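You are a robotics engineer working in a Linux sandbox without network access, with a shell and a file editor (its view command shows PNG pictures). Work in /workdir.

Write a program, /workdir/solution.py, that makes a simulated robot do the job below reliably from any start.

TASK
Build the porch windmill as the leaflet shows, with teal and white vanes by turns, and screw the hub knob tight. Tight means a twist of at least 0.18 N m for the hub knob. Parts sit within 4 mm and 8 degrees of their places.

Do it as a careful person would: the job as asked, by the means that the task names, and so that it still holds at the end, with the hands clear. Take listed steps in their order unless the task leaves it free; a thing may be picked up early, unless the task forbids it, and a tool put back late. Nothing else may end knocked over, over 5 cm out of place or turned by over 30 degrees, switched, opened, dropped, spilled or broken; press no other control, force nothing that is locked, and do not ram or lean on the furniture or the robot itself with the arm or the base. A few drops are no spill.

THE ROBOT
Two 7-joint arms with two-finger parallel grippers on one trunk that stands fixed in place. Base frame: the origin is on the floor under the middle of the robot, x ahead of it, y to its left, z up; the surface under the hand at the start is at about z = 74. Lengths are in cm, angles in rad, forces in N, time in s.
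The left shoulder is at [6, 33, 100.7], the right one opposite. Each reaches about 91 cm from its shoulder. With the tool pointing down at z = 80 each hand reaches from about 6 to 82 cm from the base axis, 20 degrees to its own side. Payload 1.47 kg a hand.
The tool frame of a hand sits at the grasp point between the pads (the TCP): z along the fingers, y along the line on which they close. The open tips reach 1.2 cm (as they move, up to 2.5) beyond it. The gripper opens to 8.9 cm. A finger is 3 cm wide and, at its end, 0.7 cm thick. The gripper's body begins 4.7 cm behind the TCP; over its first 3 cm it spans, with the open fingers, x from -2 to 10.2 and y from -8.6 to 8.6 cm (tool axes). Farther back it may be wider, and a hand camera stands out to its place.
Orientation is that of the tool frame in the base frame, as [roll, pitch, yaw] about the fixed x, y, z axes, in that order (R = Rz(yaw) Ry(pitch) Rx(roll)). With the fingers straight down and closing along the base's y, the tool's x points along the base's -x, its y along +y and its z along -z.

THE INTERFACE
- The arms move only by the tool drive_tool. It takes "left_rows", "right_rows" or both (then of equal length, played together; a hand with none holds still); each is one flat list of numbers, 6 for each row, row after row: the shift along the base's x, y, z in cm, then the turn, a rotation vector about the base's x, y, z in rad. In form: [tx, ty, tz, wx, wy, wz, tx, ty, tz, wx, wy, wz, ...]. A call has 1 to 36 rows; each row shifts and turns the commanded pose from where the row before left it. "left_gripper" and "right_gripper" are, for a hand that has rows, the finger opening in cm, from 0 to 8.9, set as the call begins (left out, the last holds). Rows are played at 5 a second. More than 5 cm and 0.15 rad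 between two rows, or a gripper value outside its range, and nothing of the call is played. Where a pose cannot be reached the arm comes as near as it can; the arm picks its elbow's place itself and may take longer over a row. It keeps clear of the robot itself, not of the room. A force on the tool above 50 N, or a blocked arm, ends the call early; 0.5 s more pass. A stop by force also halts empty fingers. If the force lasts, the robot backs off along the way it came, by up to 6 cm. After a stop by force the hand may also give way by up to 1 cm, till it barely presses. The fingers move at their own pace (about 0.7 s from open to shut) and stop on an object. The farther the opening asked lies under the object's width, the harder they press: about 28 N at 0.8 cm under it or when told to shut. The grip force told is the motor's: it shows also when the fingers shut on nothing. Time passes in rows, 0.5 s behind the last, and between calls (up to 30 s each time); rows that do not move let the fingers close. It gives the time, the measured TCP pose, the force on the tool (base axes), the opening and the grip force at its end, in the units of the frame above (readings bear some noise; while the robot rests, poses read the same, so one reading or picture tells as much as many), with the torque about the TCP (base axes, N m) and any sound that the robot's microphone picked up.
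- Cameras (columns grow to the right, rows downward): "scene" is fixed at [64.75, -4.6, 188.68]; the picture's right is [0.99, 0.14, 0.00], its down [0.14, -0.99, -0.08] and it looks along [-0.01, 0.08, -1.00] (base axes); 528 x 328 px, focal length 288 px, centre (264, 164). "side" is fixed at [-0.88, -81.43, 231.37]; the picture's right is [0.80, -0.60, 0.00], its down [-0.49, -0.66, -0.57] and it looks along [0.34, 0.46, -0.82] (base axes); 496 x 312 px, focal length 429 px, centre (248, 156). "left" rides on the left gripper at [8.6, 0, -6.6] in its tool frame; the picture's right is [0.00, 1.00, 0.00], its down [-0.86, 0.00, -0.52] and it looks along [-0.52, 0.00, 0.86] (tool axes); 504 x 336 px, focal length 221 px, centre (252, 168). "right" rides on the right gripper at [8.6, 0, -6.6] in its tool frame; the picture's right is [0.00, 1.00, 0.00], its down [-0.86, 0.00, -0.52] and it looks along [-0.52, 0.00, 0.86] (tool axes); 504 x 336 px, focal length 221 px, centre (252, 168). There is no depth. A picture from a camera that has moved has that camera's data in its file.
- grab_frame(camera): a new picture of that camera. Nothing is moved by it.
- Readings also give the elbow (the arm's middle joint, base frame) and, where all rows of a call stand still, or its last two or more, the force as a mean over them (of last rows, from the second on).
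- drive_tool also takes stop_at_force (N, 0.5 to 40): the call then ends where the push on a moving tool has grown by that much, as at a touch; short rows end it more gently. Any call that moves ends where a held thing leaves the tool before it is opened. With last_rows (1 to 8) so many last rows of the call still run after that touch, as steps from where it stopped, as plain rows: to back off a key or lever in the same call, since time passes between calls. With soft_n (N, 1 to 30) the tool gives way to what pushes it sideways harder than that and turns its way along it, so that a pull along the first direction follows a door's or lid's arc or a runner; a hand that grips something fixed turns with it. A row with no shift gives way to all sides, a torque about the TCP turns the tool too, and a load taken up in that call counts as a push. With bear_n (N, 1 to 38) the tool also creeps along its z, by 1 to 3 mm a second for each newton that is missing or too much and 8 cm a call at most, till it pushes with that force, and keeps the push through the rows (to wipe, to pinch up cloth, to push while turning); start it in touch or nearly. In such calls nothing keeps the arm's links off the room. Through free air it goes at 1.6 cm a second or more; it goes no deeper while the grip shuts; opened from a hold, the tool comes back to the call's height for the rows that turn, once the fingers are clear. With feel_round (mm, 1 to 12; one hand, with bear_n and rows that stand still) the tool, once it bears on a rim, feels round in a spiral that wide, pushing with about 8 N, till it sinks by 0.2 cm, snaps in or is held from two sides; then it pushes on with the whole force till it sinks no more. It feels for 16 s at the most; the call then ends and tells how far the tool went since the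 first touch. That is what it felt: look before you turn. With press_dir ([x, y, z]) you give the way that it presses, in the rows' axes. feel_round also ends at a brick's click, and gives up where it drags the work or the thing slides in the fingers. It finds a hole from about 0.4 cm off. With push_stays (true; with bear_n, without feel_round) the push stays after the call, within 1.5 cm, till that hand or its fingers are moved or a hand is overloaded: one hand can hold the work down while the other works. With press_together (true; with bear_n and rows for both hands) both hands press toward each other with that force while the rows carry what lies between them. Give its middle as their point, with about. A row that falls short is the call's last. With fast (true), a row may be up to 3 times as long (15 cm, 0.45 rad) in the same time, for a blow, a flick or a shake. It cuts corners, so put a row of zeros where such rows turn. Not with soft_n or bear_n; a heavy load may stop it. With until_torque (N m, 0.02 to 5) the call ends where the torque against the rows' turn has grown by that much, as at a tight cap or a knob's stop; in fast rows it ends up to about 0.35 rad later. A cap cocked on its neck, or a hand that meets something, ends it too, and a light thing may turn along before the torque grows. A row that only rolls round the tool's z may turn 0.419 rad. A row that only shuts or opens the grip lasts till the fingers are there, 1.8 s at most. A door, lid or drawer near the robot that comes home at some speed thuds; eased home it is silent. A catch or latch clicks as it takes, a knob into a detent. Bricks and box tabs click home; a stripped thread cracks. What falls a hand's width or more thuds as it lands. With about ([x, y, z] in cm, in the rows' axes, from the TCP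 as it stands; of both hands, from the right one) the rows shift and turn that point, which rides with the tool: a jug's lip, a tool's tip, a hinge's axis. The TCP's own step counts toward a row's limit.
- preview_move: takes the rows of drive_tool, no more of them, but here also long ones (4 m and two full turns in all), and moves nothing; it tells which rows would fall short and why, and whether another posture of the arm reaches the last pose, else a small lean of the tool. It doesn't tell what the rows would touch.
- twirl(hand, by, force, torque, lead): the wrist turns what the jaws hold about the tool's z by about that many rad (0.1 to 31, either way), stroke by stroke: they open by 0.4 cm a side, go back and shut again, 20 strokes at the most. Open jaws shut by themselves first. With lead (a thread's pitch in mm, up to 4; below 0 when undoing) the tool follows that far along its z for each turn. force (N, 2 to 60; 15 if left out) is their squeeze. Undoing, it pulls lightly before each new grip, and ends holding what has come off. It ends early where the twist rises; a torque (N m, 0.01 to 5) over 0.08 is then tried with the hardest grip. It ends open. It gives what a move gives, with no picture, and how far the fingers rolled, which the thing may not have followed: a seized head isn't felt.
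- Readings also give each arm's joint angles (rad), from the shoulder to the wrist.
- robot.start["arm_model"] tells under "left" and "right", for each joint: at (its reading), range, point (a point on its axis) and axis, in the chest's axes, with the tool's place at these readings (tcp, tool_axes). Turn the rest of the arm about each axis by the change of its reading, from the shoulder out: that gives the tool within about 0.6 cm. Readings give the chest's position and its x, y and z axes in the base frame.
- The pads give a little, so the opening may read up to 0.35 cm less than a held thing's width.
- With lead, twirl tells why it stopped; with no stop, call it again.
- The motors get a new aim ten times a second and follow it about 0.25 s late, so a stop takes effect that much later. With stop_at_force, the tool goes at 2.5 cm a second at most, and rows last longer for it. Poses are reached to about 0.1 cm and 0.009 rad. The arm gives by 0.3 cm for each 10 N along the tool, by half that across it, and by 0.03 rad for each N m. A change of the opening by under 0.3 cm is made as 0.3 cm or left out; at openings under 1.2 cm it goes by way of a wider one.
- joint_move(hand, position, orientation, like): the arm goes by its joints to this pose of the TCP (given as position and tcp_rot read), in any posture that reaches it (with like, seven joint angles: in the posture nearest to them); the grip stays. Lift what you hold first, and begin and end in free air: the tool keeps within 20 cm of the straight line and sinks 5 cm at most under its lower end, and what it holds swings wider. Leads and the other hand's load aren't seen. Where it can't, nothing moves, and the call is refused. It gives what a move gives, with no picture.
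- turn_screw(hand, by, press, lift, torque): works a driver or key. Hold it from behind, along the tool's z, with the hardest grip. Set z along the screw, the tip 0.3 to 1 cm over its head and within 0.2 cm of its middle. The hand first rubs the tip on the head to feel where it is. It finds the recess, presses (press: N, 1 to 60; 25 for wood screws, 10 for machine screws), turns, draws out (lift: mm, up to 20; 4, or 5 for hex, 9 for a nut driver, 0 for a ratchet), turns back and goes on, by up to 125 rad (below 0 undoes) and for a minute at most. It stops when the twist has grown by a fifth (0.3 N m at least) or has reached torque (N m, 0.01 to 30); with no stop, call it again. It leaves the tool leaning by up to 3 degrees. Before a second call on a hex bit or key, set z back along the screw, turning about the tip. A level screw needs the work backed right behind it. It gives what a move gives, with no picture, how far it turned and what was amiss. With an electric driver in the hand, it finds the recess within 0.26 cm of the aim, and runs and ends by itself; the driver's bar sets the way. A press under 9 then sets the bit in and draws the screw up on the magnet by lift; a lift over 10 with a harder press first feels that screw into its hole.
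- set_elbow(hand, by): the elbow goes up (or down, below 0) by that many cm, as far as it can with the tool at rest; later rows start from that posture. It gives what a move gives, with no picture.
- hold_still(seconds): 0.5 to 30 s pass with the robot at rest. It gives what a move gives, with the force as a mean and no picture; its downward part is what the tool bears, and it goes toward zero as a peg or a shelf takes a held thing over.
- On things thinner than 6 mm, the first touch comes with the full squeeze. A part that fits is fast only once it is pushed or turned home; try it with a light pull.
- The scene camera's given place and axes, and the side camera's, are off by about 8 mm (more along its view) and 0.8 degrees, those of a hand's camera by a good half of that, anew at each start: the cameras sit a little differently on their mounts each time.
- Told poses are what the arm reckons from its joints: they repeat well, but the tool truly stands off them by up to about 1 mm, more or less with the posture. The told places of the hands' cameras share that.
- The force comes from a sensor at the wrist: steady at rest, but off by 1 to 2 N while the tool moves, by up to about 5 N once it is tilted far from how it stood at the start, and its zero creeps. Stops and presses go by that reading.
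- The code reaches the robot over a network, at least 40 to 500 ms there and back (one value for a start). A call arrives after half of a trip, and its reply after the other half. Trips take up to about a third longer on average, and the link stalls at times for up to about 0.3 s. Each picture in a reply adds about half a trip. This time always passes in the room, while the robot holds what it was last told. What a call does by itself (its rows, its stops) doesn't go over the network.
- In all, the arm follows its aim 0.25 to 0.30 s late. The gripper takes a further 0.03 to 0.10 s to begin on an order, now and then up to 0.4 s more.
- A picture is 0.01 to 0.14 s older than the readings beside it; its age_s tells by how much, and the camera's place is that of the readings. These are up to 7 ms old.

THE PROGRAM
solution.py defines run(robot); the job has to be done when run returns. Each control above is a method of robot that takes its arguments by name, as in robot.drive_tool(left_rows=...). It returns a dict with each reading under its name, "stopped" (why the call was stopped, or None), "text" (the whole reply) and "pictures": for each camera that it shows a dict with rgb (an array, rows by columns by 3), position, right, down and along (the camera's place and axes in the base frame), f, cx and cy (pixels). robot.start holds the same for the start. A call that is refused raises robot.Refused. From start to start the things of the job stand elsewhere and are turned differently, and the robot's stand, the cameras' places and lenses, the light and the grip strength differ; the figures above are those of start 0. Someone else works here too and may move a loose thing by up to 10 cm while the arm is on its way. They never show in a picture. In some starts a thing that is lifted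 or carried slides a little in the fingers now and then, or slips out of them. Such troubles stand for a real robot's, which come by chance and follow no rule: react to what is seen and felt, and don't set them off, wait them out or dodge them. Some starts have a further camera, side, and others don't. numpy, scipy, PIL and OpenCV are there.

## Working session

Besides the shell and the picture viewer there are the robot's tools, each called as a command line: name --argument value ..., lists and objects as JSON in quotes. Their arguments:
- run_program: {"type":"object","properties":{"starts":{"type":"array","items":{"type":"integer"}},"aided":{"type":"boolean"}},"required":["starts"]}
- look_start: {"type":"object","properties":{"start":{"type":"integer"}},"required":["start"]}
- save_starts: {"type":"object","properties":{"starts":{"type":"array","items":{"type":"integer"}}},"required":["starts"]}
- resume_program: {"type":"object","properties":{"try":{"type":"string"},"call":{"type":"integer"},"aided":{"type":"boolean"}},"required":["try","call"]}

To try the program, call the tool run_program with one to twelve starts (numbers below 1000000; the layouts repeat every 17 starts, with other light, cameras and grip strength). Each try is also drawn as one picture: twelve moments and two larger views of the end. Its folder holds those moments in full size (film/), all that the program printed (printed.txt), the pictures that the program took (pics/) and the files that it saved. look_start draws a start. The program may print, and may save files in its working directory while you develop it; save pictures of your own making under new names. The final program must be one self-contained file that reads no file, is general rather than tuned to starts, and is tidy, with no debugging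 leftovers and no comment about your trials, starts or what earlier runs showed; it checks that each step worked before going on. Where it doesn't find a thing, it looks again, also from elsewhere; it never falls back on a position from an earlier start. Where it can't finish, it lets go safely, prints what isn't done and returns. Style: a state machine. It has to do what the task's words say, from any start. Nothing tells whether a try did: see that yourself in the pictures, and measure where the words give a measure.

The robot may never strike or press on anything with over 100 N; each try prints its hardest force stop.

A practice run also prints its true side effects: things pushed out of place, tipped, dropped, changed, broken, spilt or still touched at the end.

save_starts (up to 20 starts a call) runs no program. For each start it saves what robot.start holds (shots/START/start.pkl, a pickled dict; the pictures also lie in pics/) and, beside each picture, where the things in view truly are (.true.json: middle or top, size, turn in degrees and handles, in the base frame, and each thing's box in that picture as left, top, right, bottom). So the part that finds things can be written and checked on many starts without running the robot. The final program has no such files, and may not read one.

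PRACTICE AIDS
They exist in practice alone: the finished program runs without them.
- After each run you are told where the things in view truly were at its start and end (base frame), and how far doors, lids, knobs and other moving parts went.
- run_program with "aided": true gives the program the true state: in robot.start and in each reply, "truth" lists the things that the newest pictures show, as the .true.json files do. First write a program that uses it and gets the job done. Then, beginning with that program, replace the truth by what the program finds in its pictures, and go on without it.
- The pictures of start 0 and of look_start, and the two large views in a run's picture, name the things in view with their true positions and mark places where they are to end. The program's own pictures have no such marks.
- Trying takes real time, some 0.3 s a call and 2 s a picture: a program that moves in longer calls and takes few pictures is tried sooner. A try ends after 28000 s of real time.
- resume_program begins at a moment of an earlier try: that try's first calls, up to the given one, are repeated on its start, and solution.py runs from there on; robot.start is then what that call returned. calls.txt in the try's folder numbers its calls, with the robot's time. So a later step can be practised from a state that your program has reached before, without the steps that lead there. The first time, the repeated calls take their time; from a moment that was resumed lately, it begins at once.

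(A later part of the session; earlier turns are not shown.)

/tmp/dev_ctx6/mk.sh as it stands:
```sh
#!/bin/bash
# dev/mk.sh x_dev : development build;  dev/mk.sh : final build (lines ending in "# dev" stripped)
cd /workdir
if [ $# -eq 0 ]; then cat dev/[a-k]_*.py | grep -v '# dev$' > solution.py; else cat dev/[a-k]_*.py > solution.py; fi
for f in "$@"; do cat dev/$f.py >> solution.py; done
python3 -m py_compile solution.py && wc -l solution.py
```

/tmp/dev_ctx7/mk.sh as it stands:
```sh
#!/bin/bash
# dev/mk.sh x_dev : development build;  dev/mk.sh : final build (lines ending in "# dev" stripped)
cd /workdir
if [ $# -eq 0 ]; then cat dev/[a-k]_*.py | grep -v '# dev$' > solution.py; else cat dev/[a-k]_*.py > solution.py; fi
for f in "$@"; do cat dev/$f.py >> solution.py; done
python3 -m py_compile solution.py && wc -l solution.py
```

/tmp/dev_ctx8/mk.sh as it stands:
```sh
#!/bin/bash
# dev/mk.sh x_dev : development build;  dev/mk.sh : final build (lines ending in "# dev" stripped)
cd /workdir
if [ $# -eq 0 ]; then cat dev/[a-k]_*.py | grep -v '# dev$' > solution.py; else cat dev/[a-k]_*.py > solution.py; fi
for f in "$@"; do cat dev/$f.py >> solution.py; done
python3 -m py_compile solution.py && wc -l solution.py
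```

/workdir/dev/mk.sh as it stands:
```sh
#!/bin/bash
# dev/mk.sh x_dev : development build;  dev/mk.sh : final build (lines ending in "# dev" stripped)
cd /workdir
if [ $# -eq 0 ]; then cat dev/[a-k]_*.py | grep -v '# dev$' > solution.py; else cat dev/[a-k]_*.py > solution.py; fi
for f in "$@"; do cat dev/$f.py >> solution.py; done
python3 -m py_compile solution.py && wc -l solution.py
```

```bash
cd /workdir && diff -r /tmp/dev_ctx8 dev -x __pycache__ -x 'x_*' ; grep -B12 -A6 "== stage 134.7" runs/047_start124/out.txt | cut -c1-170; echo; grep -B12 -A6 "== stage 93.4" runs/047_start211/out.txt | cut -c1-170; grep -c "way None" runs/047_*/out.txt
```

```text
diff -r -x __pycache__ -x 'x_*' /tmp/dev_ctx8/d_kin.py dev/d_kin.py
4a5,7
> EASY_ROLL = 2.4
> 
> 
73,74c76,77
<         """Whether the arm gets through the poses from these joints without swinging its elbow far out."""
<         for pose in poses:
---
>         """Whether the arm gets on through the poses from these joints without swinging its elbow far out."""
>         for pose in poses[2:] or poses[-1:]:
diff -r -x __pycache__ -x 'x_*' /tmp/dev_ctx8/e_hand.py dev/e_hand.py
33c33
<         self.barred = []
---
>         self.barred, self.refusals = [], 0
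133,134c133,141
<         stopped = self.rig.call("joint_move", hand=self.name, position=goal[:3, 3].tolist(), **like,
<                                 orientation=Rotation.from_matrix(goal[:3, :3]).as_euler("xyz").tolist())
---
>         move = functools.partial(self.rig.call, "joint_move", hand=self.name, position=goal[:3, 3].tolist(),
>                                  orientation=Rotation.from_matrix(goal[:3, :3]).as_euler("xyz").tolist())
>         stopped = move(**like)
>         self.refusals = self.refusals + 1 if stopped and "refused" in stopped else 0
>         if self.refusals > 1:  # The present posture may bar the way to that one; any with a high elbow will do.
>             note("any posture", self.reading("joint angles"))  # dev
>             stopped = move()
>             if not stopped and self.reading("elbow")[2] < self.kinematics.shoulder[2] + 10:
>                 stopped = move(**like)
139c146
<         """Along a way, or else up to the travel height and across; then down to the goal, to rest there."""
---
>         """Along a way, or else up, easing the wrist off its stop, and across; then down to the goal, to rest there."""
144c151,153
<             stopped = self.aim[2, 3] < self.rig.height - 1 and self.glide(self.above(self.aim))
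---
>             unwind = turn((self.roll - np.clip(self.roll, -EASY_ROLL, EASY_ROLL)) * Z)
>             lifted = self.above(frame(unwind @ self.aim[:3, :3], self.aim[:3, 3]))
>             stopped = self.aim[2, 3] < self.rig.height - 1 and self.glide(lifted)
diff -r -x __pycache__ -x 'x_*' /tmp/dev_ctx8/f_find.py dev/f_find.py
231c231
< def locate_near(kind, seat, view, screens):
---
> def locate_near(kind, seat, view, screens, enough=0.8):
244c244
<         if best[1] > 0.8:
---
>         if best[1] > enough:
diff -r -x __pycache__ -x 'x_*' /tmp/dev_ctx8/h_plan.py dev/h_plan.py
154,156c154,156
<     """A small cost for a pose that is far from the hand's shoulder or near the end of its wrist's roll."""
<     roll = abs(hand.kinematics.rough_roll(tool))
<     return 0.005 * np.linalg.norm(hand.kinematics.shoulder - tool[:3, 3]) + 0.03 * roll + max(0.0, roll - 2.4)
---
>     """A cost for a pose that is far from the hand's shoulder or near the end of its wrist's roll."""
>     roll, distance = abs(hand.kinematics.rough_roll(tool)), np.linalg.norm(hand.kinematics.shoulder - tool[:3, 3])
>     return 0.005 * distance + 0.03 * roll + min(3.0, 8 * max(0.0, roll - EASY_ROLL))
diff -r -x __pycache__ -x 'x_*' /tmp/dev_ctx8/i_job.py dev/i_job.py
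441c441
<         self.turned, self.misses = 0.0, self.misses + 1
---
>         self.turned, self.misses = 0.0, self.misses + 3
489c489
<             pose, match = locate_near(part.kind, part.pose, view, others)
---
>             pose, match = locate_near(part.kind, part.pose, view, others, 0.6)
== inspect 109.0
teal vane [82.73 44.51 76.54] moved [0.02 0.04 0.04] match 0.81 tilt 0.55
   #17
== approach 118.5
pick left cost 3.0 open 2.9 [ -2.11   0.    -3.46  -0.   -10.     0.  ] change [-0.    0.   -0.02 -0.16 -0.19 -0.02] 0.7
   #18
== grasp 125.8
down None [-0.02  0.03 -0.02] -0.4 0.58
   #19
== weigh_up 133.7
hold [-0.37  0.06  0.28  0.42  2.12 -0.11] [ 0.24  0.31  0.33  0.21  0.19 -0.05  0.16] 1.33
   #20
== stage 134.7
no way 82.45 2.73 [78.06 47.98 81.4 ] [42.89  8.45 81.42] -2.2
way [82.2 82.2 82.2 82.4 82.4 82.2 82.2 82.2 82.2 82.2]
hold [-0.39  0.05  0.43  0.95  4.42  0.34] [ 0.2   0.22  0.37  0.35  0.21 -0.05  0.16] 1.3
   #21
staged [39.89 13.22 75.88] 4.39 None 2.4
== review 149.3

   #11
== grasp 77.6
down None [-0.05 -0.03 -0.02] -0.2 0.66
   #12
== weigh_up 85.8
hold [-0.16  0.04  0.24 -0.98  0.94 -0.62] [0.28 0.33 0.36 0.22 0.24 0.08 0.2 ] 1.32
   #13
== hover 86.9
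way [82.  82.  81.9 85.  87.  87. ]
hold [-0.2   0.03  0.08  1.41  1.81  0.03] [0.25 0.34 0.39 0.17 0.23 0.06 0.15] 1.28
   #14
back [-0.01 -0.01 -0.01  0.    0.   -0.01] 0.96
== stage 93.4
way [87.  87.  87.  84.  81.9]
hold [0. 0. 0. 0. 0. 0.] [0.44 0.42 0.37 0.2  0.2  0.   0.08] 1.28
   #15
staged [36.96 12.   75.76] 0.07 stopped in row 10 (left hand): the force on the tool changed by as much as was asked; the commanded pose now lies on the row's line, as fa
== review 105.9
back [0.   0.02 0.02 0.   0.   0.04] 0.99
runs/047_start124/out.txt:0
runs/047_start210/out.txt:0
runs/047_start211/out.txt:0
runs/047_start217/out.txt:0
```

```bash
cd /workdir && dev/mk.sh && wc solution.py && grep -nE 'note\(|draw\(|# dev|truth|open\(' solution.py | head; awk 'length>120' solution.py | wc -l; python -c "import ast;ast.parse(open('solution.py').read())"; python -m pyflakes solution.py 2>&1 | head
```

```text
2020 solution.py
  2020  12257 100307 solution.py
2003:    def withdraw(self):
0
python3.13: No module named pyflakes
```

```bash
cd /workdir; ls runs | tail -10
```

```text
041_start211
042_start211
043_start211
044_start211
045_start211
046_start211
047_start124
047_start210
047_start211
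047_start217
```

```bash
cd /workdir && cp solution.py /tmp/final_v3.py
md5sum solution.py
```

```text
11a7edf32032775760ab999a37da17e7  solution.py
```

run_program --starts '[222,223,224,225,226,227,228,229,230,231,232,233]'

```text
start 222: the program ran to its end; ended at 898 s after 473 calls; force stops 0; side effects: none; picture: runs/048_start222/film.png
truly, at the start (base frame, cm): windmill back middle [63.0, -8.0, 78.7], turned -90.0 degrees; windmill vane middle [55.0, 12.0, 76.3], turned 0.0 degrees; windmill vane middle [71.0, 12.0, 76.3], turned 0.0 degrees; windmill vane middle [55.0, 21.7, 76.3], turned 0.0 degrees; windmill vane middle [71.0, 21.7, 76.3], turned 0.0 degrees; windmill vane middle [55.0, 31.4, 76.3], turned 0.0 degrees; windmill vane middle [71.7, 33.6, 76.3], turned -52.0 degrees; windmill vane middle [51.0, -29.5, 76.3], turned -90.0 degrees; windmill vane middle [49.0, -48.6, 76.3], turned 155.0 degrees; spoked hoop middle [69.2, -33.0, 76.1], turned -90.0 degrees; hub disc middle [77.3, -47.9, 75.4], turned 37.0 degrees; barn star middle [64.0, -52.2, 75.3], turned -2.0 degrees; hub knob middle [59.0, -46.5, 76.0], turned -90.0 degrees; project board middle [63.0, -8.0, 74.4], turned -90.0 degrees
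truly, at the end (base frame, cm): windmill back middle [63.0, -8.0, 78.7], turned -91.0 degrees; windmill vane middle [54.9, -7.9, 77.1], turned 179.0 degrees; windmill vane middle [57.3, -2.3, 77.1], turned 134.0 degrees; windmill vane middle [57.2, -13.6, 77.1], turned -136.0 degrees; windmill vane middle [71.0, -8.1, 77.1], turned 0.0 degrees; windmill vane middle [63.1, 0.1, 77.1], turned 90.0 degrees; windmill vane middle [62.9, -16.1, 77.1], turned -91.0 degrees; windmill vane middle [68.6, -13.8, 77.1], turned -46.0 degrees; windmill vane middle [68.7, -2.3, 77.1], turned 45.0 degrees; spoked hoop middle [62.9, -8.0, 78.7], turned -91.0 degrees; hub disc middle [62.9, -8.1, 80.4], turned 81.0 degrees; barn star middle [63.0, -7.8, 81.3], turned -18.0 degrees; hub knob middle [63.0, -8.0, 82.9], turned 42.0 degrees; yellow t-shirt middle [56.7, -67.9, 77.4], its own corners (two of the hem, then the upper outer ends) [[66.4, -64.7, 74.3], [57.1, -64.4, 74.1], [49.8, -60.7, 74.4], [60.1, -77.5, 74.1]], the middle of its top edge [47.2, -72.0, 75.1], 23% lying open
the windmill is built; the knob took 0.27 N m

start 223: the program ran to its end; ended at 926 s after 503 calls; force stops 0; side effects: none; picture: runs/048_start223/film.png
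truly, at the start (base frame, cm): windmill back middle [61.0, 1.9, 78.7], turned -88.0 degrees; windmill vane middle [52.3, 21.6, 76.3], turned 2.0 degrees; windmill vane middle [69.6, 21.2, 76.3], turned -22.0 degrees; windmill vane middle [52.0, 31.3, 76.3], turned 2.0 degrees; windmill vane middle [68.0, 31.9, 76.3], turned 2.0 degrees; windmill vane middle [51.6, 41.0, 76.3], turned 2.0 degrees; windmill vane middle [70.6, 45.4, 76.3], turned -131.0 degrees; windmill vane middle [49.8, -20.0, 76.3], turned -88.0 degrees; windmill vane middle [48.3, -34.5, 76.3], turned -25.0 degrees; spoked hoop middle [68.1, -22.9, 76.1], turned -88.0 degrees; hub disc middle [80.1, -37.7, 75.4], turned -43.0 degrees; barn star middle [66.2, -37.7, 75.3], turned -88.0 degrees; hub knob middle [58.3, -36.7, 76.0], turned -88.0 degrees; project board middle [61.0, 1.9, 74.4], turned -88.0 degrees
truly, at the end (base frame, cm): windmill back middle [61.0, 1.9, 78.7], turned -87.0 degrees; windmill vane middle [61.4, -6.2, 77.1], turned -87.0 degrees; windmill vane middle [55.0, 7.2, 77.1], turned 139.0 degrees; windmill vane middle [67.1, -3.4, 77.1], turned -41.0 degrees; windmill vane middle [60.6, 10.0, 77.1], turned 92.0 degrees; windmill vane middle [69.1, 2.3, 77.1], turned 3.0 degrees; windmill vane middle [53.0, 1.5, 77.1], turned -177.0 degrees; windmill vane middle [55.7, -4.1, 77.1], turned -132.0 degrees; windmill vane middle [66.4, 7.9, 77.1], turned 48.0 degrees; spoked hoop middle [61.0, 1.9, 78.7], turned -87.0 degrees; hub disc middle [61.0, 1.8, 80.4], turned -17.0 degrees; barn star middle [61.1, 2.2, 81.3], turned -14.0 degrees; hub knob middle [61.0, 1.9, 82.9], turned 42.0 degrees; yellow t-shirt middle [56.7, -57.9, 77.4], its own corners (two of the hem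, then the upper outer ends) [[66.4, -54.7, 74.3], [57.1, -54.4, 74.1], [49.8, -50.7, 74.4], [60.1, -67.4, 74.1]], the middle of its top edge [47.2, -62.0, 75.1], 23% lying open
the windmill is built; the knob took 0.31 N m

start 224: the program ran to its end; ended at 772 s after 475 calls; force stops 0; side effects: none; picture: runs/048_start224/film.png
truly, at the start (base frame, cm): windmill back middle [62.4, -1.4, 78.7], turned -88.0 degrees; windmill vane middle [53.8, 18.3, 76.3], turned 2.0 degrees; windmill vane middle [69.8, 18.8, 76.3], turned 2.0 degrees; windmill vane middle [53.5, 28.0, 76.3], turned 2.0 degrees; windmill vane middle [69.5, 28.5, 76.3], turned 2.0 degrees; windmill vane middle [53.2, 37.7, 76.3], turned 2.0 degrees; windmill vane middle [70.6, 41.1, 76.3], turned -85.0 degrees; windmill vane middle [47.9, -27.3, 76.3], turned 157.0 degrees; windmill vane middle [44.9, -41.4, 76.1], turned 42.0 degrees; spoked hoop middle [69.3, -26.2, 76.1], turned -88.0 degrees; hub disc middle [76.4, -40.5, 75.4], turned -88.0 degrees; barn star middle [67.1, -43.6, 75.3], turned -110.0 degrees; hub knob middle [67.7, -52.3, 75.1], turned -106.0 degrees; project board middle [62.4, -1.4, 74.4], turned -88.0 degrees
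truly, at the end (base frame, cm): windmill back middle [62.5, -1.4, 78.7], turned -88.0 degrees; windmill vane middle [62.7, -9.5, 77.1], turned -88.0 degrees; windmill vane middle [56.4, 4.0, 77.1], turned 138.0 degrees; windmill vane middle [57.0, -7.4, 77.1], turned -133.0 degrees; windmill vane middle [62.1, 6.6, 77.1], turned 93.0 degrees; windmill vane middle [70.5, -1.1, 77.1], turned 3.0 degrees; windmill vane middle [54.4, -1.8, 77.1], turned -177.0 degrees; windmill vane middle [68.4, -6.9, 77.1], turned -42.0 degrees; windmill vane middle [67.9, 4.5, 77.1], turned 48.0 degrees; spoked hoop middle [62.4, -1.4, 78.7], turned -88.0 degrees; hub disc middle [62.4, -1.4, 80.4], turned -64.0 degrees; barn star middle [62.8, -1.4, 81.3], turned -87.0 degrees; hub knob middle [62.5, -1.4, 82.9], turned 44.0 degrees; yellow t-shirt middle [56.7, -62.9, 77.4], its own corners (two of the hem, then the upper outer ends) [[66.4, -59.7, 74.3], [57.1, -59.4, 74.1], [49.8, -55.7, 74.4], [60.1, -72.5, 74.1]], the middle of its top edge [47.2, -67.0, 75.1], 23% lying open
the windmill is built; the knob took 0.28 N m

start 225: the program ran to its end; ended at 1090 s after 583 calls; force stops 0; side effects: none; picture: runs/048_start225/film.png
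truly, at the start (base frame, cm): windmill back middle [68.0, -8.0, 78.7], turned -90.0 degrees; windmill vane middle [60.0, 12.0, 76.3], turned 0.0 degrees; windmill vane middle [76.0, 12.0, 76.3], turned 0.0 degrees; windmill vane middle [60.0, 21.7, 76.3], turned 0.0 degrees; windmill vane middle [82.6, 21.8, 76.3], turned -164.0 degrees; windmill vane middle [60.0, 31.4, 76.3], turned 0.0 degrees; windmill vane middle [76.0, 31.4, 76.3], turned 0.0 degrees; windmill vane middle [56.0, -29.5, 76.3], turned -90.0 degrees; windmill vane middle [56.0, -44.5, 76.3], turned -90.0 degrees; spoked hoop middle [74.2, -33.0, 76.1], turned -90.0 degrees; hub disc middle [81.2, -50.5, 75.4], turned 56.0 degrees; barn star middle [71.1, -52.3, 75.3], turned -89.0 degrees; hub knob middle [64.0, -51.6, 76.0], turned -64.0 degrees; project board middle [68.0, -8.0, 74.4], turned -90.0 degrees
truly, at the end (base frame, cm): windmill back middle [67.9, -7.9, 78.7], turned -88.0 degrees; windmill vane middle [67.7, 0.2, 77.1], turned 91.0 degrees; windmill vane middle [62.2, -13.7, 77.1], turned -136.0 degrees; windmill vane middle [62.1, -2.3, 77.1], turned 135.0 degrees; windmill vane middle [76.0, -7.4, 77.1], turned 5.0 degrees; windmill vane middle [68.1, -16.1, 77.1], turned -89.0 degrees; windmill vane middle [59.8, -8.0, 77.1], turned 179.0 degrees; windmill vane middle [73.3, -1.8, 77.1], turned 49.0 degrees; windmill vane middle [73.9, -13.4, 77.1], turned -42.0 degrees; spoked hoop middle [68.0, -7.9, 78.7], turned -42.0 degrees; hub disc middle [67.9, -7.9, 80.4], turned 102.0 degrees; barn star middle [68.0, -7.7, 81.3], turned -17.0 degrees; hub knob middle [67.9, -7.9, 82.9], turned 79.0 degrees; yellow t-shirt middle [61.7, -67.9, 77.4], its own corners (two of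 the hem, then the upper outer ends) [[71.4, -64.7, 74.3], [62.2, -64.4, 74.1], [54.8, -60.7, 74.4], [65.1, -77.4, 74.1]], the middle of its top edge [52.2, -72.0, 75.1], 23% lying open
setback: the right hand did not get to its goal: stopped in row 3 (right hand): the held thing left the tool; the commanded pose is now the measured one
the windmill is built; the knob took 0.27 N m

start 226: the program ran to its end; ended at 708 s after 471 calls; force stops 0; side effects: none; picture: runs/048_start226/film.png
truly, at the start (base frame, cm): windmill back middle [66.8, 1.6, 78.7], turned -89.0 degrees; windmill vane middle [58.4, 21.5, 76.3], turned 1.0 degrees; windmill vane middle [74.4, 21.8, 76.3], turned 1.0 degrees; windmill vane middle [58.2, 31.2, 76.3], turned 1.0 degrees; windmill vane middle [74.2, 31.5, 76.3], turned 1.0 degrees; windmill vane middle [58.0, 40.9, 76.3], turned 1.0 degrees; windmill vane middle [80.8, 45.8, 76.3], turned -36.0 degrees; windmill vane middle [55.2, -20.1, 76.3], turned -89.0 degrees; windmill vane middle [48.2, -39.0, 75.9], turned 161.0 degrees; spoked hoop middle [73.5, -23.2, 76.1], turned -89.0 degrees; hub disc middle [82.4, -42.6, 75.3], turned -71.0 degrees; barn star middle [71.1, -39.8, 75.3], turned -178.0 degrees; hub knob middle [63.4, -40.1, 76.0], turned -51.0 degrees; project board middle [66.8, 1.6, 74.4], turned -89.0 degrees
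truly, at the end (base frame, cm): windmill back middle [66.8, 1.6, 78.7], turned -88.0 degrees; windmill vane middle [58.7, 1.3, 77.1], turned -177.0 degrees; windmill vane middle [60.8, 7.1, 77.1], turned 137.0 degrees; windmill vane middle [72.2, 7.6, 77.1], turned 48.0 degrees; windmill vane middle [67.0, -6.4, 77.1], turned -89.0 degrees; windmill vane middle [66.5, 9.7, 77.1], turned 92.0 degrees; windmill vane middle [74.8, 1.9, 77.1], turned 2.0 degrees; windmill vane middle [61.2, -4.3, 77.1], turned -133.0 degrees; windmill vane middle [72.7, -3.8, 77.1], turned -43.0 degrees; spoked hoop middle [66.7, 1.6, 78.7], turned -88.0 degrees; hub disc middle [66.7, 1.6, 80.4], turned -27.0 degrees; barn star middle [66.8, 1.3, 81.3], turned -158.0 degrees; hub knob middle [66.8, 1.6, 82.9], turned 72.0 degrees; yellow t-shirt middle [61.7, -57.9, 77.4], its own corners (two of the hem, then the upper outer ends) [[71.4, -54.7, 74.3], [62.1, -54.4, 74.1], [54.8, -50.7, 74.4], [65.1, -67.5, 74.1]], the middle of its top edge [52.2, -62.0, 75.1], 23% lying open
the windmill is built; the knob took 0.30 N m

start 227: the program ran to its end; ended at 703 s after 470 calls; force stops 0; side effects: none; picture: runs/048_start227/film.png
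truly, at the start (base frame, cm): windmill back middle [63.0, 7.0, 78.7], turned -90.0 degrees; windmill vane middle [55.0, 27.0, 76.3], turned 0.0 degrees; windmill vane middle [71.0, 27.0, 76.3], turned 0.0 degrees; windmill vane middle [55.0, 36.7, 76.3], turned 0.0 degrees; windmill vane middle [71.0, 36.7, 76.3], turned 0.0 degrees; windmill vane middle [55.0, 46.4, 76.3], turned 0.0 degrees; windmill vane middle [71.0, 46.4, 76.3], turned 0.0 degrees; windmill vane middle [51.0, -14.5, 76.3], turned -90.0 degrees; windmill vane middle [50.6, -29.2, 76.3], turned 121.0 degrees; spoked hoop middle [69.2, -18.0, 76.1], turned -90.0 degrees; hub disc middle [79.5, -37.2, 75.3], turned 163.0 degrees; barn star middle [65.3, -35.0, 75.3], turned -2.0 degrees; hub knob middle [59.0, -31.5, 76.0], turned -90.0 degrees; project board middle [63.0, 7.0, 74.4], turned -90.0 degrees
truly, at the end (base frame, cm): windmill back middle [63.0, 7.0, 78.7], turned -91.0 degrees; windmill vane middle [71.1, 7.0, 77.1], turned 0.0 degrees; windmill vane middle [68.7, 12.6, 77.1], turned 44.0 degrees; windmill vane middle [68.7, 1.3, 77.1], turned -45.0 degrees; windmill vane middle [63.0, 15.1, 77.1], turned 90.0 degrees; windmill vane middle [62.9, -1.0, 77.1], turned -91.0 degrees; windmill vane middle [54.9, 7.1, 77.1], turned 179.0 degrees; windmill vane middle [57.2, 1.4, 77.1], turned -136.0 degrees; windmill vane middle [57.3, 12.7, 77.1], turned 135.0 degrees; spoked hoop middle [63.0, 7.0, 78.7], turned -91.0 degrees; hub disc middle [62.9, 7.0, 80.4], turned -135.0 degrees; barn star middle [62.9, 7.2, 81.3], turned 57.0 degrees; hub knob middle [63.0, 7.0, 82.9], turned 40.0 degrees; yellow t-shirt middle [56.7, -52.9, 77.4], its own corners (two of the hem, then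 the upper outer ends) [[66.4, -49.7, 74.3], [57.1, -49.4, 74.1], [49.8, -45.7, 74.4], [60.1, -62.5, 74.1]], the middle of its top edge [47.2, -57.0, 75.1], 23% lying open
the windmill is built; the knob took 0.29 N m

start 228: the program ran to its end; ended at 849 s after 573 calls; force stops 0; side effects: none; picture: runs/048_start228/film.png
truly, at the start (base frame, cm): windmill back middle [62.7, -7.0, 78.7], turned -89.0 degrees; windmill vane middle [54.3, 12.8, 76.3], turned 1.0 degrees; windmill vane middle [70.3, 13.2, 76.3], turned 1.0 degrees; windmill vane middle [54.0, 22.5, 76.3], turned 1.0 degrees; windmill vane middle [70.0, 22.9, 76.3], turned 1.0 degrees; windmill vane middle [53.8, 32.2, 76.3], turned 1.0 degrees; windmill vane middle [72.3, 36.0, 76.3], turned 133.0 degrees; windmill vane middle [51.0, -32.1, 76.3], turned -16.0 degrees; windmill vane middle [45.4, -46.4, 76.1], turned 140.0 degrees; spoked hoop middle [69.5, -31.9, 76.1], turned -89.0 degrees; hub disc middle [78.3, -47.7, 75.4], turned -138.0 degrees; barn star middle [66.8, -51.0, 75.4], turned -56.0 degrees; hub knob middle [60.2, -58.2, 75.3], turned -90.0 degrees; project board middle [62.7, -7.0, 74.4], turned -89.0 degrees
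truly, at the end (base frame, cm): windmill back middle [62.7, -7.0, 78.7], turned -91.0 degrees; windmill vane middle [54.6, -7.0, 77.1], turned -180.0 degrees; windmill vane middle [57.0, -1.3, 77.1], turned 135.0 degrees; windmill vane middle [56.9, -12.7, 77.1], turned -135.0 degrees; windmill vane middle [70.8, -7.1, 77.1], turned -1.0 degrees; windmill vane middle [62.8, 1.1, 77.1], turned 89.0 degrees; windmill vane middle [62.6, -15.1, 77.1], turned -91.0 degrees; windmill vane middle [68.5, -1.3, 77.1], turned 45.0 degrees; windmill vane middle [68.4, -12.8, 77.1], turned -45.0 degrees; spoked hoop middle [62.7, -7.1, 78.7], turned -46.0 degrees; hub disc middle [62.7, -7.1, 80.4], turned -95.0 degrees; barn star middle [63.0, -7.0, 81.3], turned -89.0 degrees; hub knob middle [62.7, -7.0, 82.9], turned 108.0 degrees; yellow t-shirt middle [56.7, -67.9, 77.4], its own corners (two of the hem, then the upper outer ends) [[66.4, -64.6, 74.3], [57.2, -64.4, 74.1], [49.8, -60.7, 74.4], [60.1, -77.4, 74.1]], the middle of its top edge [47.2, -72.0, 75.1], 23% lying open
setback: the right hand did not get to its goal: stopped in row 3 (right hand): the held thing left the tool; the commanded pose is now the measured one
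the windmill is built; the knob took 0.29 N m

start 229: the program ran to its end; ended at 884 s after 576 calls; force stops 0; side effects: none; picture: runs/048_start229/film.png
truly, at the start (base frame, cm): windmill back middle [63.1, 11.1, 78.7], turned -91.0 degrees; windmill vane middle [55.4, 31.2, 76.3], turned -1.0 degrees; windmill vane middle [71.4, 31.0, 76.3], turned -1.0 degrees; windmill vane middle [55.5, 40.9, 76.3], turned -1.0 degrees; windmill vane middle [71.5, 40.7, 76.3], turned -1.0 degrees; windmill vane middle [55.6, 50.6, 76.3], turned -1.0 degrees; windmill vane middle [71.2, 55.5, 76.2], turned 63.0 degrees; windmill vane middle [50.9, -10.2, 76.3], turned -91.0 degrees; windmill vane middle [47.5, -33.0, 76.2], turned -63.0 degrees; spoked hoop middle [69.0, -14.0, 76.1], turned -91.0 degrees; hub disc middle [78.7, -32.4, 75.4], turned -156.0 degrees; barn star middle [64.5, -32.7, 75.3], turned -173.0 degrees; hub knob middle [58.0, -29.2, 76.0], turned -63.0 degrees; project board middle [63.1, 11.1, 74.4], turned -91.0 degrees
truly, at the end (base frame, cm): windmill back middle [63.0, 11.2, 78.7], turned -90.0 degrees; windmill vane middle [62.9, 3.2, 77.1], turned -91.0 degrees; windmill vane middle [68.8, 16.9, 77.1], turned 45.0 degrees; windmill vane middle [68.7, 5.5, 77.1], turned -45.0 degrees; windmill vane middle [63.1, 19.3, 77.1], turned 90.0 degrees; windmill vane middle [71.1, 11.2, 77.1], turned 0.0 degrees; windmill vane middle [55.0, 11.2, 77.1], turned -179.0 degrees; windmill vane middle [57.4, 17.0, 77.1], turned 134.0 degrees; windmill vane middle [57.3, 5.6, 77.1], turned -135.0 degrees; spoked hoop middle [63.0, 11.3, 78.7], turned -90.0 degrees; hub disc middle [63.0, 11.2, 80.4], turned -111.0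 degrees; barn star middle [63.1, 11.0, 81.3], turned -161.0 degrees; hub knob middle [63.0, 11.2, 82.9], turned -119.0 degrees; yellow t-shirt middle [56.7, -47.9, 77.4], its own corners (two of the hem, then the upper outer ends) [[66.4, -44.7, 74.3], [57.1, -44.4, 74.1], [49.8, -40.7, 74.4], [60.1, -57.5, 74.1]], the middle of its top edge [47.2, -52.0, 75.1], 23% lying open
setback: the left hand did not get to its goal: stopped in row 1 (left hand): the held thing left the tool; the commanded pose is now the measured one
the windmill is built; the knob took 0.28 N m

start 230: the program ran to its end; ended at 894 s after 499 calls; force stops 0; side effects: none; picture: runs/048_start230/film.png
truly, at the start (base frame, cm): windmill back middle [62.2, 8.1, 78.7], turned -90.0 degrees; windmill vane middle [54.3, 28.2, 76.3], turned 0.0 degrees; windmill vane middle [70.3, 28.1, 76.3], turned 0.0 degrees; windmill vane middle [54.3, 37.9, 76.3], turned 0.0 degrees; windmill vane middle [70.3, 37.8, 76.3], turned 0.0 degrees; windmill vane middle [54.3, 47.6, 76.3], turned 0.0 degrees; windmill vane middle [78.9, 51.7, 76.3], turned -58.0 degrees; windmill vane middle [50.9, -15.8, 76.3], turned 13.0 degrees; windmill vane middle [48.4, -35.1, 76.3], turned -87.0 degrees; spoked hoop middle [68.4, -16.9, 76.1], turned -90.0 degrees; hub disc middle [76.1, -36.3, 75.3], turned 72.0 degrees; barn star middle [65.9, -31.7, 75.3], turned -90.0 degrees; hub knob middle [59.3, -34.4, 76.0], turned 85.0 degrees; project board middle [62.2, 8.1, 74.4], turned -90.0 degrees
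truly, at the end (base frame, cm): windmill back middle [62.1, 8.2, 78.7], turned -90.0 degrees; windmill vane middle [70.2, 8.0, 77.1], turned -2.0 degrees; windmill vane middle [56.3, 13.8, 77.1], turned 136.0 degrees; windmill vane middle [67.7, 14.0, 77.1], turned 47.0 degrees; windmill vane middle [61.9, 16.2, 77.1], turned 92.0 degrees; windmill vane middle [62.1, 0.0, 77.1], turned -90.0 degrees; windmill vane middle [53.9, 8.1, 77.1], turned -180.0 degrees; windmill vane middle [67.8, 2.4, 77.1], turned -45.0 degrees; windmill vane middle [56.3, 2.4, 77.1], turned -135.0 degrees; spoked hoop middle [62.1, 8.2, 78.7], turned -90.0 degrees; hub disc middle [62.0, 8.2, 80.4], turned 118.0 degrees; barn star middle [62.3, 8.2, 81.3], turned -87.0 degrees; hub knob middle [62.1, 8.2, 82.9], turned -144.0 degrees; yellow t-shirt middle [56.7, -52.9, 77.4], its own corners (two of the hem, then the upper outer ends) [[66.4, -49.7, 74.3], [57.1, -49.4, 74.1], [49.8, -45.7, 74.4], [60.1, -62.5, 74.1]], the middle of its top edge [47.2, -57.0, 75.1], 23% lying open
the windmill is built; the knob took 0.30 N m

start 231: the program ran to its end; ended at 869 s after 559 calls; force stops 0; side effects: none; picture: runs/048_start231/film.png
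truly, at the start (base frame, cm): windmill back middle [63.2, 12.0, 78.7], turned -90.0 degrees; windmill vane middle [55.3, 32.0, 76.3], turned 0.0 degrees; windmill vane middle [71.3, 31.9, 76.3], turned 0.0 degrees; windmill vane middle [55.4, 41.7, 76.3], turned 0.0 degrees; windmill vane middle [71.4, 41.6, 76.3], turned 0.0 degrees; windmill vane middle [55.4, 51.4, 76.3], turned 0.0 degrees; windmill vane middle [76.4, 56.8, 75.4], turned -177.0 degrees; windmill vane middle [51.1, -9.4, 76.3], turned -90.0 degrees; windmill vane middle [46.6, -28.9, 76.3], turned -64.0 degrees; spoked hoop middle [69.3, -13.0, 76.1], turned -90.0 degrees; hub disc middle [76.2, -32.9, 75.2], turned 45.0 degrees; barn star middle [66.8, -27.8, 75.3], turned -90.0 degrees; hub knob middle [60.4, -30.8, 76.0], turned -55.0 degrees; project board middle [63.2, 12.0, 74.4], turned -90.0 degrees; yellow t-shirt middle [56.7, -47.9, 77.4], its own corners (two of the hem, then the upper outer ends) [[66.4, -44.7, 74.3], [57.1, -44.4, 74.1], [49.8, -40.7, 74.4], [60.1, -57.4, 74.1]], the middle of its top edge [47.2, -52.0, 75.1], 23% lying open
truly, at the end (base frame, cm): windmill back middle [63.2, 12.0, 78.7], turned -91.0 degrees; windmill vane middle [71.2, 11.9, 77.1], turned -1.0 degrees; windmill vane middle [68.9, 17.6, 77.1], turned 45.0 degrees; windmill vane middle [68.8, 6.2, 77.1], turned -46.0 degrees; windmill vane middle [63.3, 20.0, 77.1], turned 89.0 degrees; windmill vane middle [63.1, 3.9, 77.1], turned -91.0 degrees; windmill vane middle [55.1, 12.1, 77.1], turned 179.0 degrees; windmill vane middle [57.5, 17.7, 77.1], turned 135.0 degrees; windmill vane middle [57.4, 6.3, 77.1], turned -136.0 degrees; spoked hoop middle [63.2, 12.0, 78.7], turned -91.0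 degrees; hub disc middle [63.1, 11.9, 80.4], turned 90.0 degrees; barn star middle [63.5, 12.0, 81.3], turned -90.0 degrees; hub knob middle [63.2, 12.0, 82.9], turned -164.0 degrees; yellow t-shirt middle [56.7, -47.9, 77.4], its own corners (two of the hem, then the upper outer ends) [[66.4, -44.7, 74.3], [57.1, -44.4, 74.1], [49.8, -40.7, 74.4], [60.1, -57.4, 74.1]], the middle of its top edge [47.2, -52.0, 75.1], 23% lying open
the windmill is built; the knob took 0.31 N m

start 232: the program ran to its end; ended at 869 s after 503 calls; force stops 0; side effects: none; picture: runs/048_start232/film.png
truly, at the start (base frame, cm): windmill back middle [62.1, 2.8, 78.7], turned -88.0 degrees; windmill vane middle [53.4, 22.5, 76.3], turned 2.0 degrees; windmill vane middle [70.7, 22.1, 76.3], turned 167.0 degrees; windmill vane middle [53.1, 32.2, 76.3], turned 2.0 degrees; windmill vane middle [69.1, 32.7, 76.3], turned 2.0 degrees; windmill vane middle [52.7, 41.9, 76.3], turned 2.0 degrees; windmill vane middle [77.4, 46.5, 76.3], turned -51.0 degrees; windmill vane middle [43.8, -24.0, 76.0], turned -172.0 degrees; windmill vane middle [51.4, -34.1, 76.3], turned -88.0 degrees; spoked hoop middle [69.2, -22.0, 76.1], turned -88.0 degrees; hub disc middle [77.8, -39.7, 75.4], turned -4.0 degrees; barn star middle [65.8, -41.3, 75.3], turned -64.0 degrees; hub knob middle [59.4, -35.9, 76.0], turned -88.0 degrees; project board middle [62.1, 2.8, 74.4], turned -88.0 degrees
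truly, at the end (base frame, cm): windmill back middle [62.0, 2.7, 78.7], turned -88.0 degrees; windmill vane middle [62.2, -5.4, 77.1], turned -89.0 degrees; windmill vane middle [56.1, 8.1, 77.1], turned 138.0 degrees; windmill vane middle [67.9, -3.0, 77.1], turned -45.0 degrees; windmill vane middle [61.5, 10.8, 77.1], turned 95.0 degrees; windmill vane middle [70.2, 2.7, 77.1], turned -1.0 degrees; windmill vane middle [53.9, 2.4, 77.1], turned -177.0 degrees; windmill vane middle [67.5, 8.7, 77.1], turned 48.0 degrees; windmill vane middle [56.5, -3.3, 77.1], turned -133.0 degrees; spoked hoop middle [62.0, 2.7, 78.7], turned -88.0 degrees; hub disc middle [62.0, 2.7, 80.4], turned 19.0 degrees; barn star middle [62.1, 3.0, 81.3], turned -15.0 degrees; hub knob middle [62.0, 2.7, 82.9], turned 43.0 degrees; yellow t-shirt middle [56.7, -57.9, 77.4], its own corners (two of the hem, then the upper outer ends) [[66.4, -54.7, 74.3], [57.1, -54.4, 74.1], [49.8, -50.7, 74.4], [60.1, -67.5, 74.1]], the middle of its top edge [47.2, -62.0, 75.1], 23% lying open
the windmill is built; the knob took 0.31 N m

start 233: the program ran to its end; ended at 839 s after 486 calls; force stops 0; side effects: none; picture: runs/048_start233/film.png
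truly, at the start (base frame, cm): windmill back middle [62.8, 2.1, 78.7], turned -90.0 degrees; windmill vane middle [55.0, 22.2, 76.3], turned 0.0 degrees; windmill vane middle [71.0, 22.1, 76.3], turned 0.0 degrees; windmill vane middle [55.1, 31.9, 76.3], turned 0.0 degrees; windmill vane middle [71.1, 31.8, 76.3], turned 0.0 degrees; windmill vane middle [55.1, 41.6, 76.3], turned 0.0 degrees; windmill vane middle [72.9, 40.6, 76.3], turned 8.0 degrees; windmill vane middle [51.3, -21.6, 76.3], turned 5.0 degrees; windmill vane middle [43.4, -38.7, 76.0], turned -157.0 degrees; spoked hoop middle [68.8, -22.9, 76.1], turned -90.0 degrees; hub disc middle [76.6, -39.9, 75.4], turned 61.0 degrees; barn star middle [67.7, -41.8, 75.3], turned 83.0 degrees; hub knob middle [58.3, -39.8, 76.0], turned 138.0 degrees; project board middle [62.8, 2.1, 74.4], turned -90.0 degrees
truly, at the end (base frame, cm): windmill back middle [62.8, 2.1, 78.7], turned -90.0 degrees; windmill vane middle [62.7, -6.0, 77.1], turned -91.0 degrees; windmill vane middle [57.0, -3.5, 77.1], turned -135.0 degrees; windmill vane middle [68.5, 7.8, 77.1], turned 44.0 degrees; windmill vane middle [62.9, 10.2, 77.1], turned 90.0 degrees; windmill vane middle [70.9, 2.1, 77.1], turned 0.0 degrees; windmill vane middle [54.6, 2.2, 77.1], turned 179.0 degrees; windmill vane middle [68.5, -3.6, 77.1], turned -45.0 degrees; windmill vane middle [57.1, 7.8, 77.1], turned 135.0 degrees; spoked hoop middle [62.8, 2.2, 78.7], turned -90.0 degrees; hub disc middle [62.8, 2.1, 80.4], turned 106.0 degrees; barn star middle [62.6, 2.0, 81.3], turned 128.0 degrees; hub knob middle [62.8, 2.1, 82.9], turned -82.0 degrees; yellow t-shirt middle [56.7, -57.9, 77.4], its own corners (two of the hem, then the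 upper outer ends) [[66.4, -54.7, 74.3], [57.1, -54.4, 74.1], [49.8, -50.7, 74.4], [60.1, -67.4, 74.1]], the middle of its top edge [47.2, -62.0, 75.1], 23% lying open
setback: the right hand did not get to its goal: joint_move was refused: it found no way there; nothing moved
the windmill is built; the knob took 0.27 N m
```

```bash
cd /workdir; ls runs/048_start222 runs/048_start222/film; ls runs/048_start222/pics | tail -6; python -c "
from PIL import Image
print(Image.open('runs/048_start222/film.png').size)"; for s in $(seq 222 233); do echo "== $s"; cat runs/048_start$s/printed.txt | cut -c1-200; grep -ciE 'thud' runs/048_start$s/calls.txt; done; head -5 runs/048_start222/calls.txt | cut -c1-250
```

```text
runs/048_start222:
calls.txt
film
film.png
pics
printed.txt
solution.py

runs/048_start222/film:
00_0s.png
01_40s.png
02_69s.png
03_113s.png
04_161s.png
05_228s.png
06_284s.png
07_394s.png
08_549s.png
09_716s.png
10_797s.png
11_898s.png
425_right.json
425_right.png
430_right.json
430_right.png
524_right.json
524_right.png
(1280, 1000)
== 222
the windmill is built; the knob took 0.27 N m
0
== 223
the windmill is built; the knob took 0.31 N m
0
== 224
the windmill is built; the knob took 0.28 N m
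0
== 225
setback: the right hand did not get to its goal: stopped in row 3 (right hand): the held thing left the tool; the commanded pose is now the measured one
the windmill is built; the knob took 0.27 N m
0
== 226
the windmill is built; the knob took 0.30 N m
0
== 227
the windmill is built; the knob took 0.29 N m
0
== 228
setback: the right hand did not get to its goal: stopped in row 3 (right hand): the held thing left the tool; the commanded pose is now the measured one
the windmill is built; the knob took 0.29 N m
0
== 229
setback: the left hand did not get to its goal: stopped in row 1 (left hand): the held thing left the tool; the commanded pose is now the measured one
the windmill is built; the knob took 0.28 N m
0
== 230
the windmill is built; the knob took 0.30 N m
0
== 231
the windmill is built; the knob took 0.31 N m
0
== 232
the windmill is built; the knob took 0.31 N m
0
== 233
setback: the right hand did not get to its goal: joint_move was refused: it found no way there; nothing moved
the windmill is built; the knob took 0.27 N m
0
1 3.4 s joint_move
2 5.0 s drive_tool
3 9.5 s joint_move
4 11.2 s drive_tool
5 11.8 s grab_frame
```

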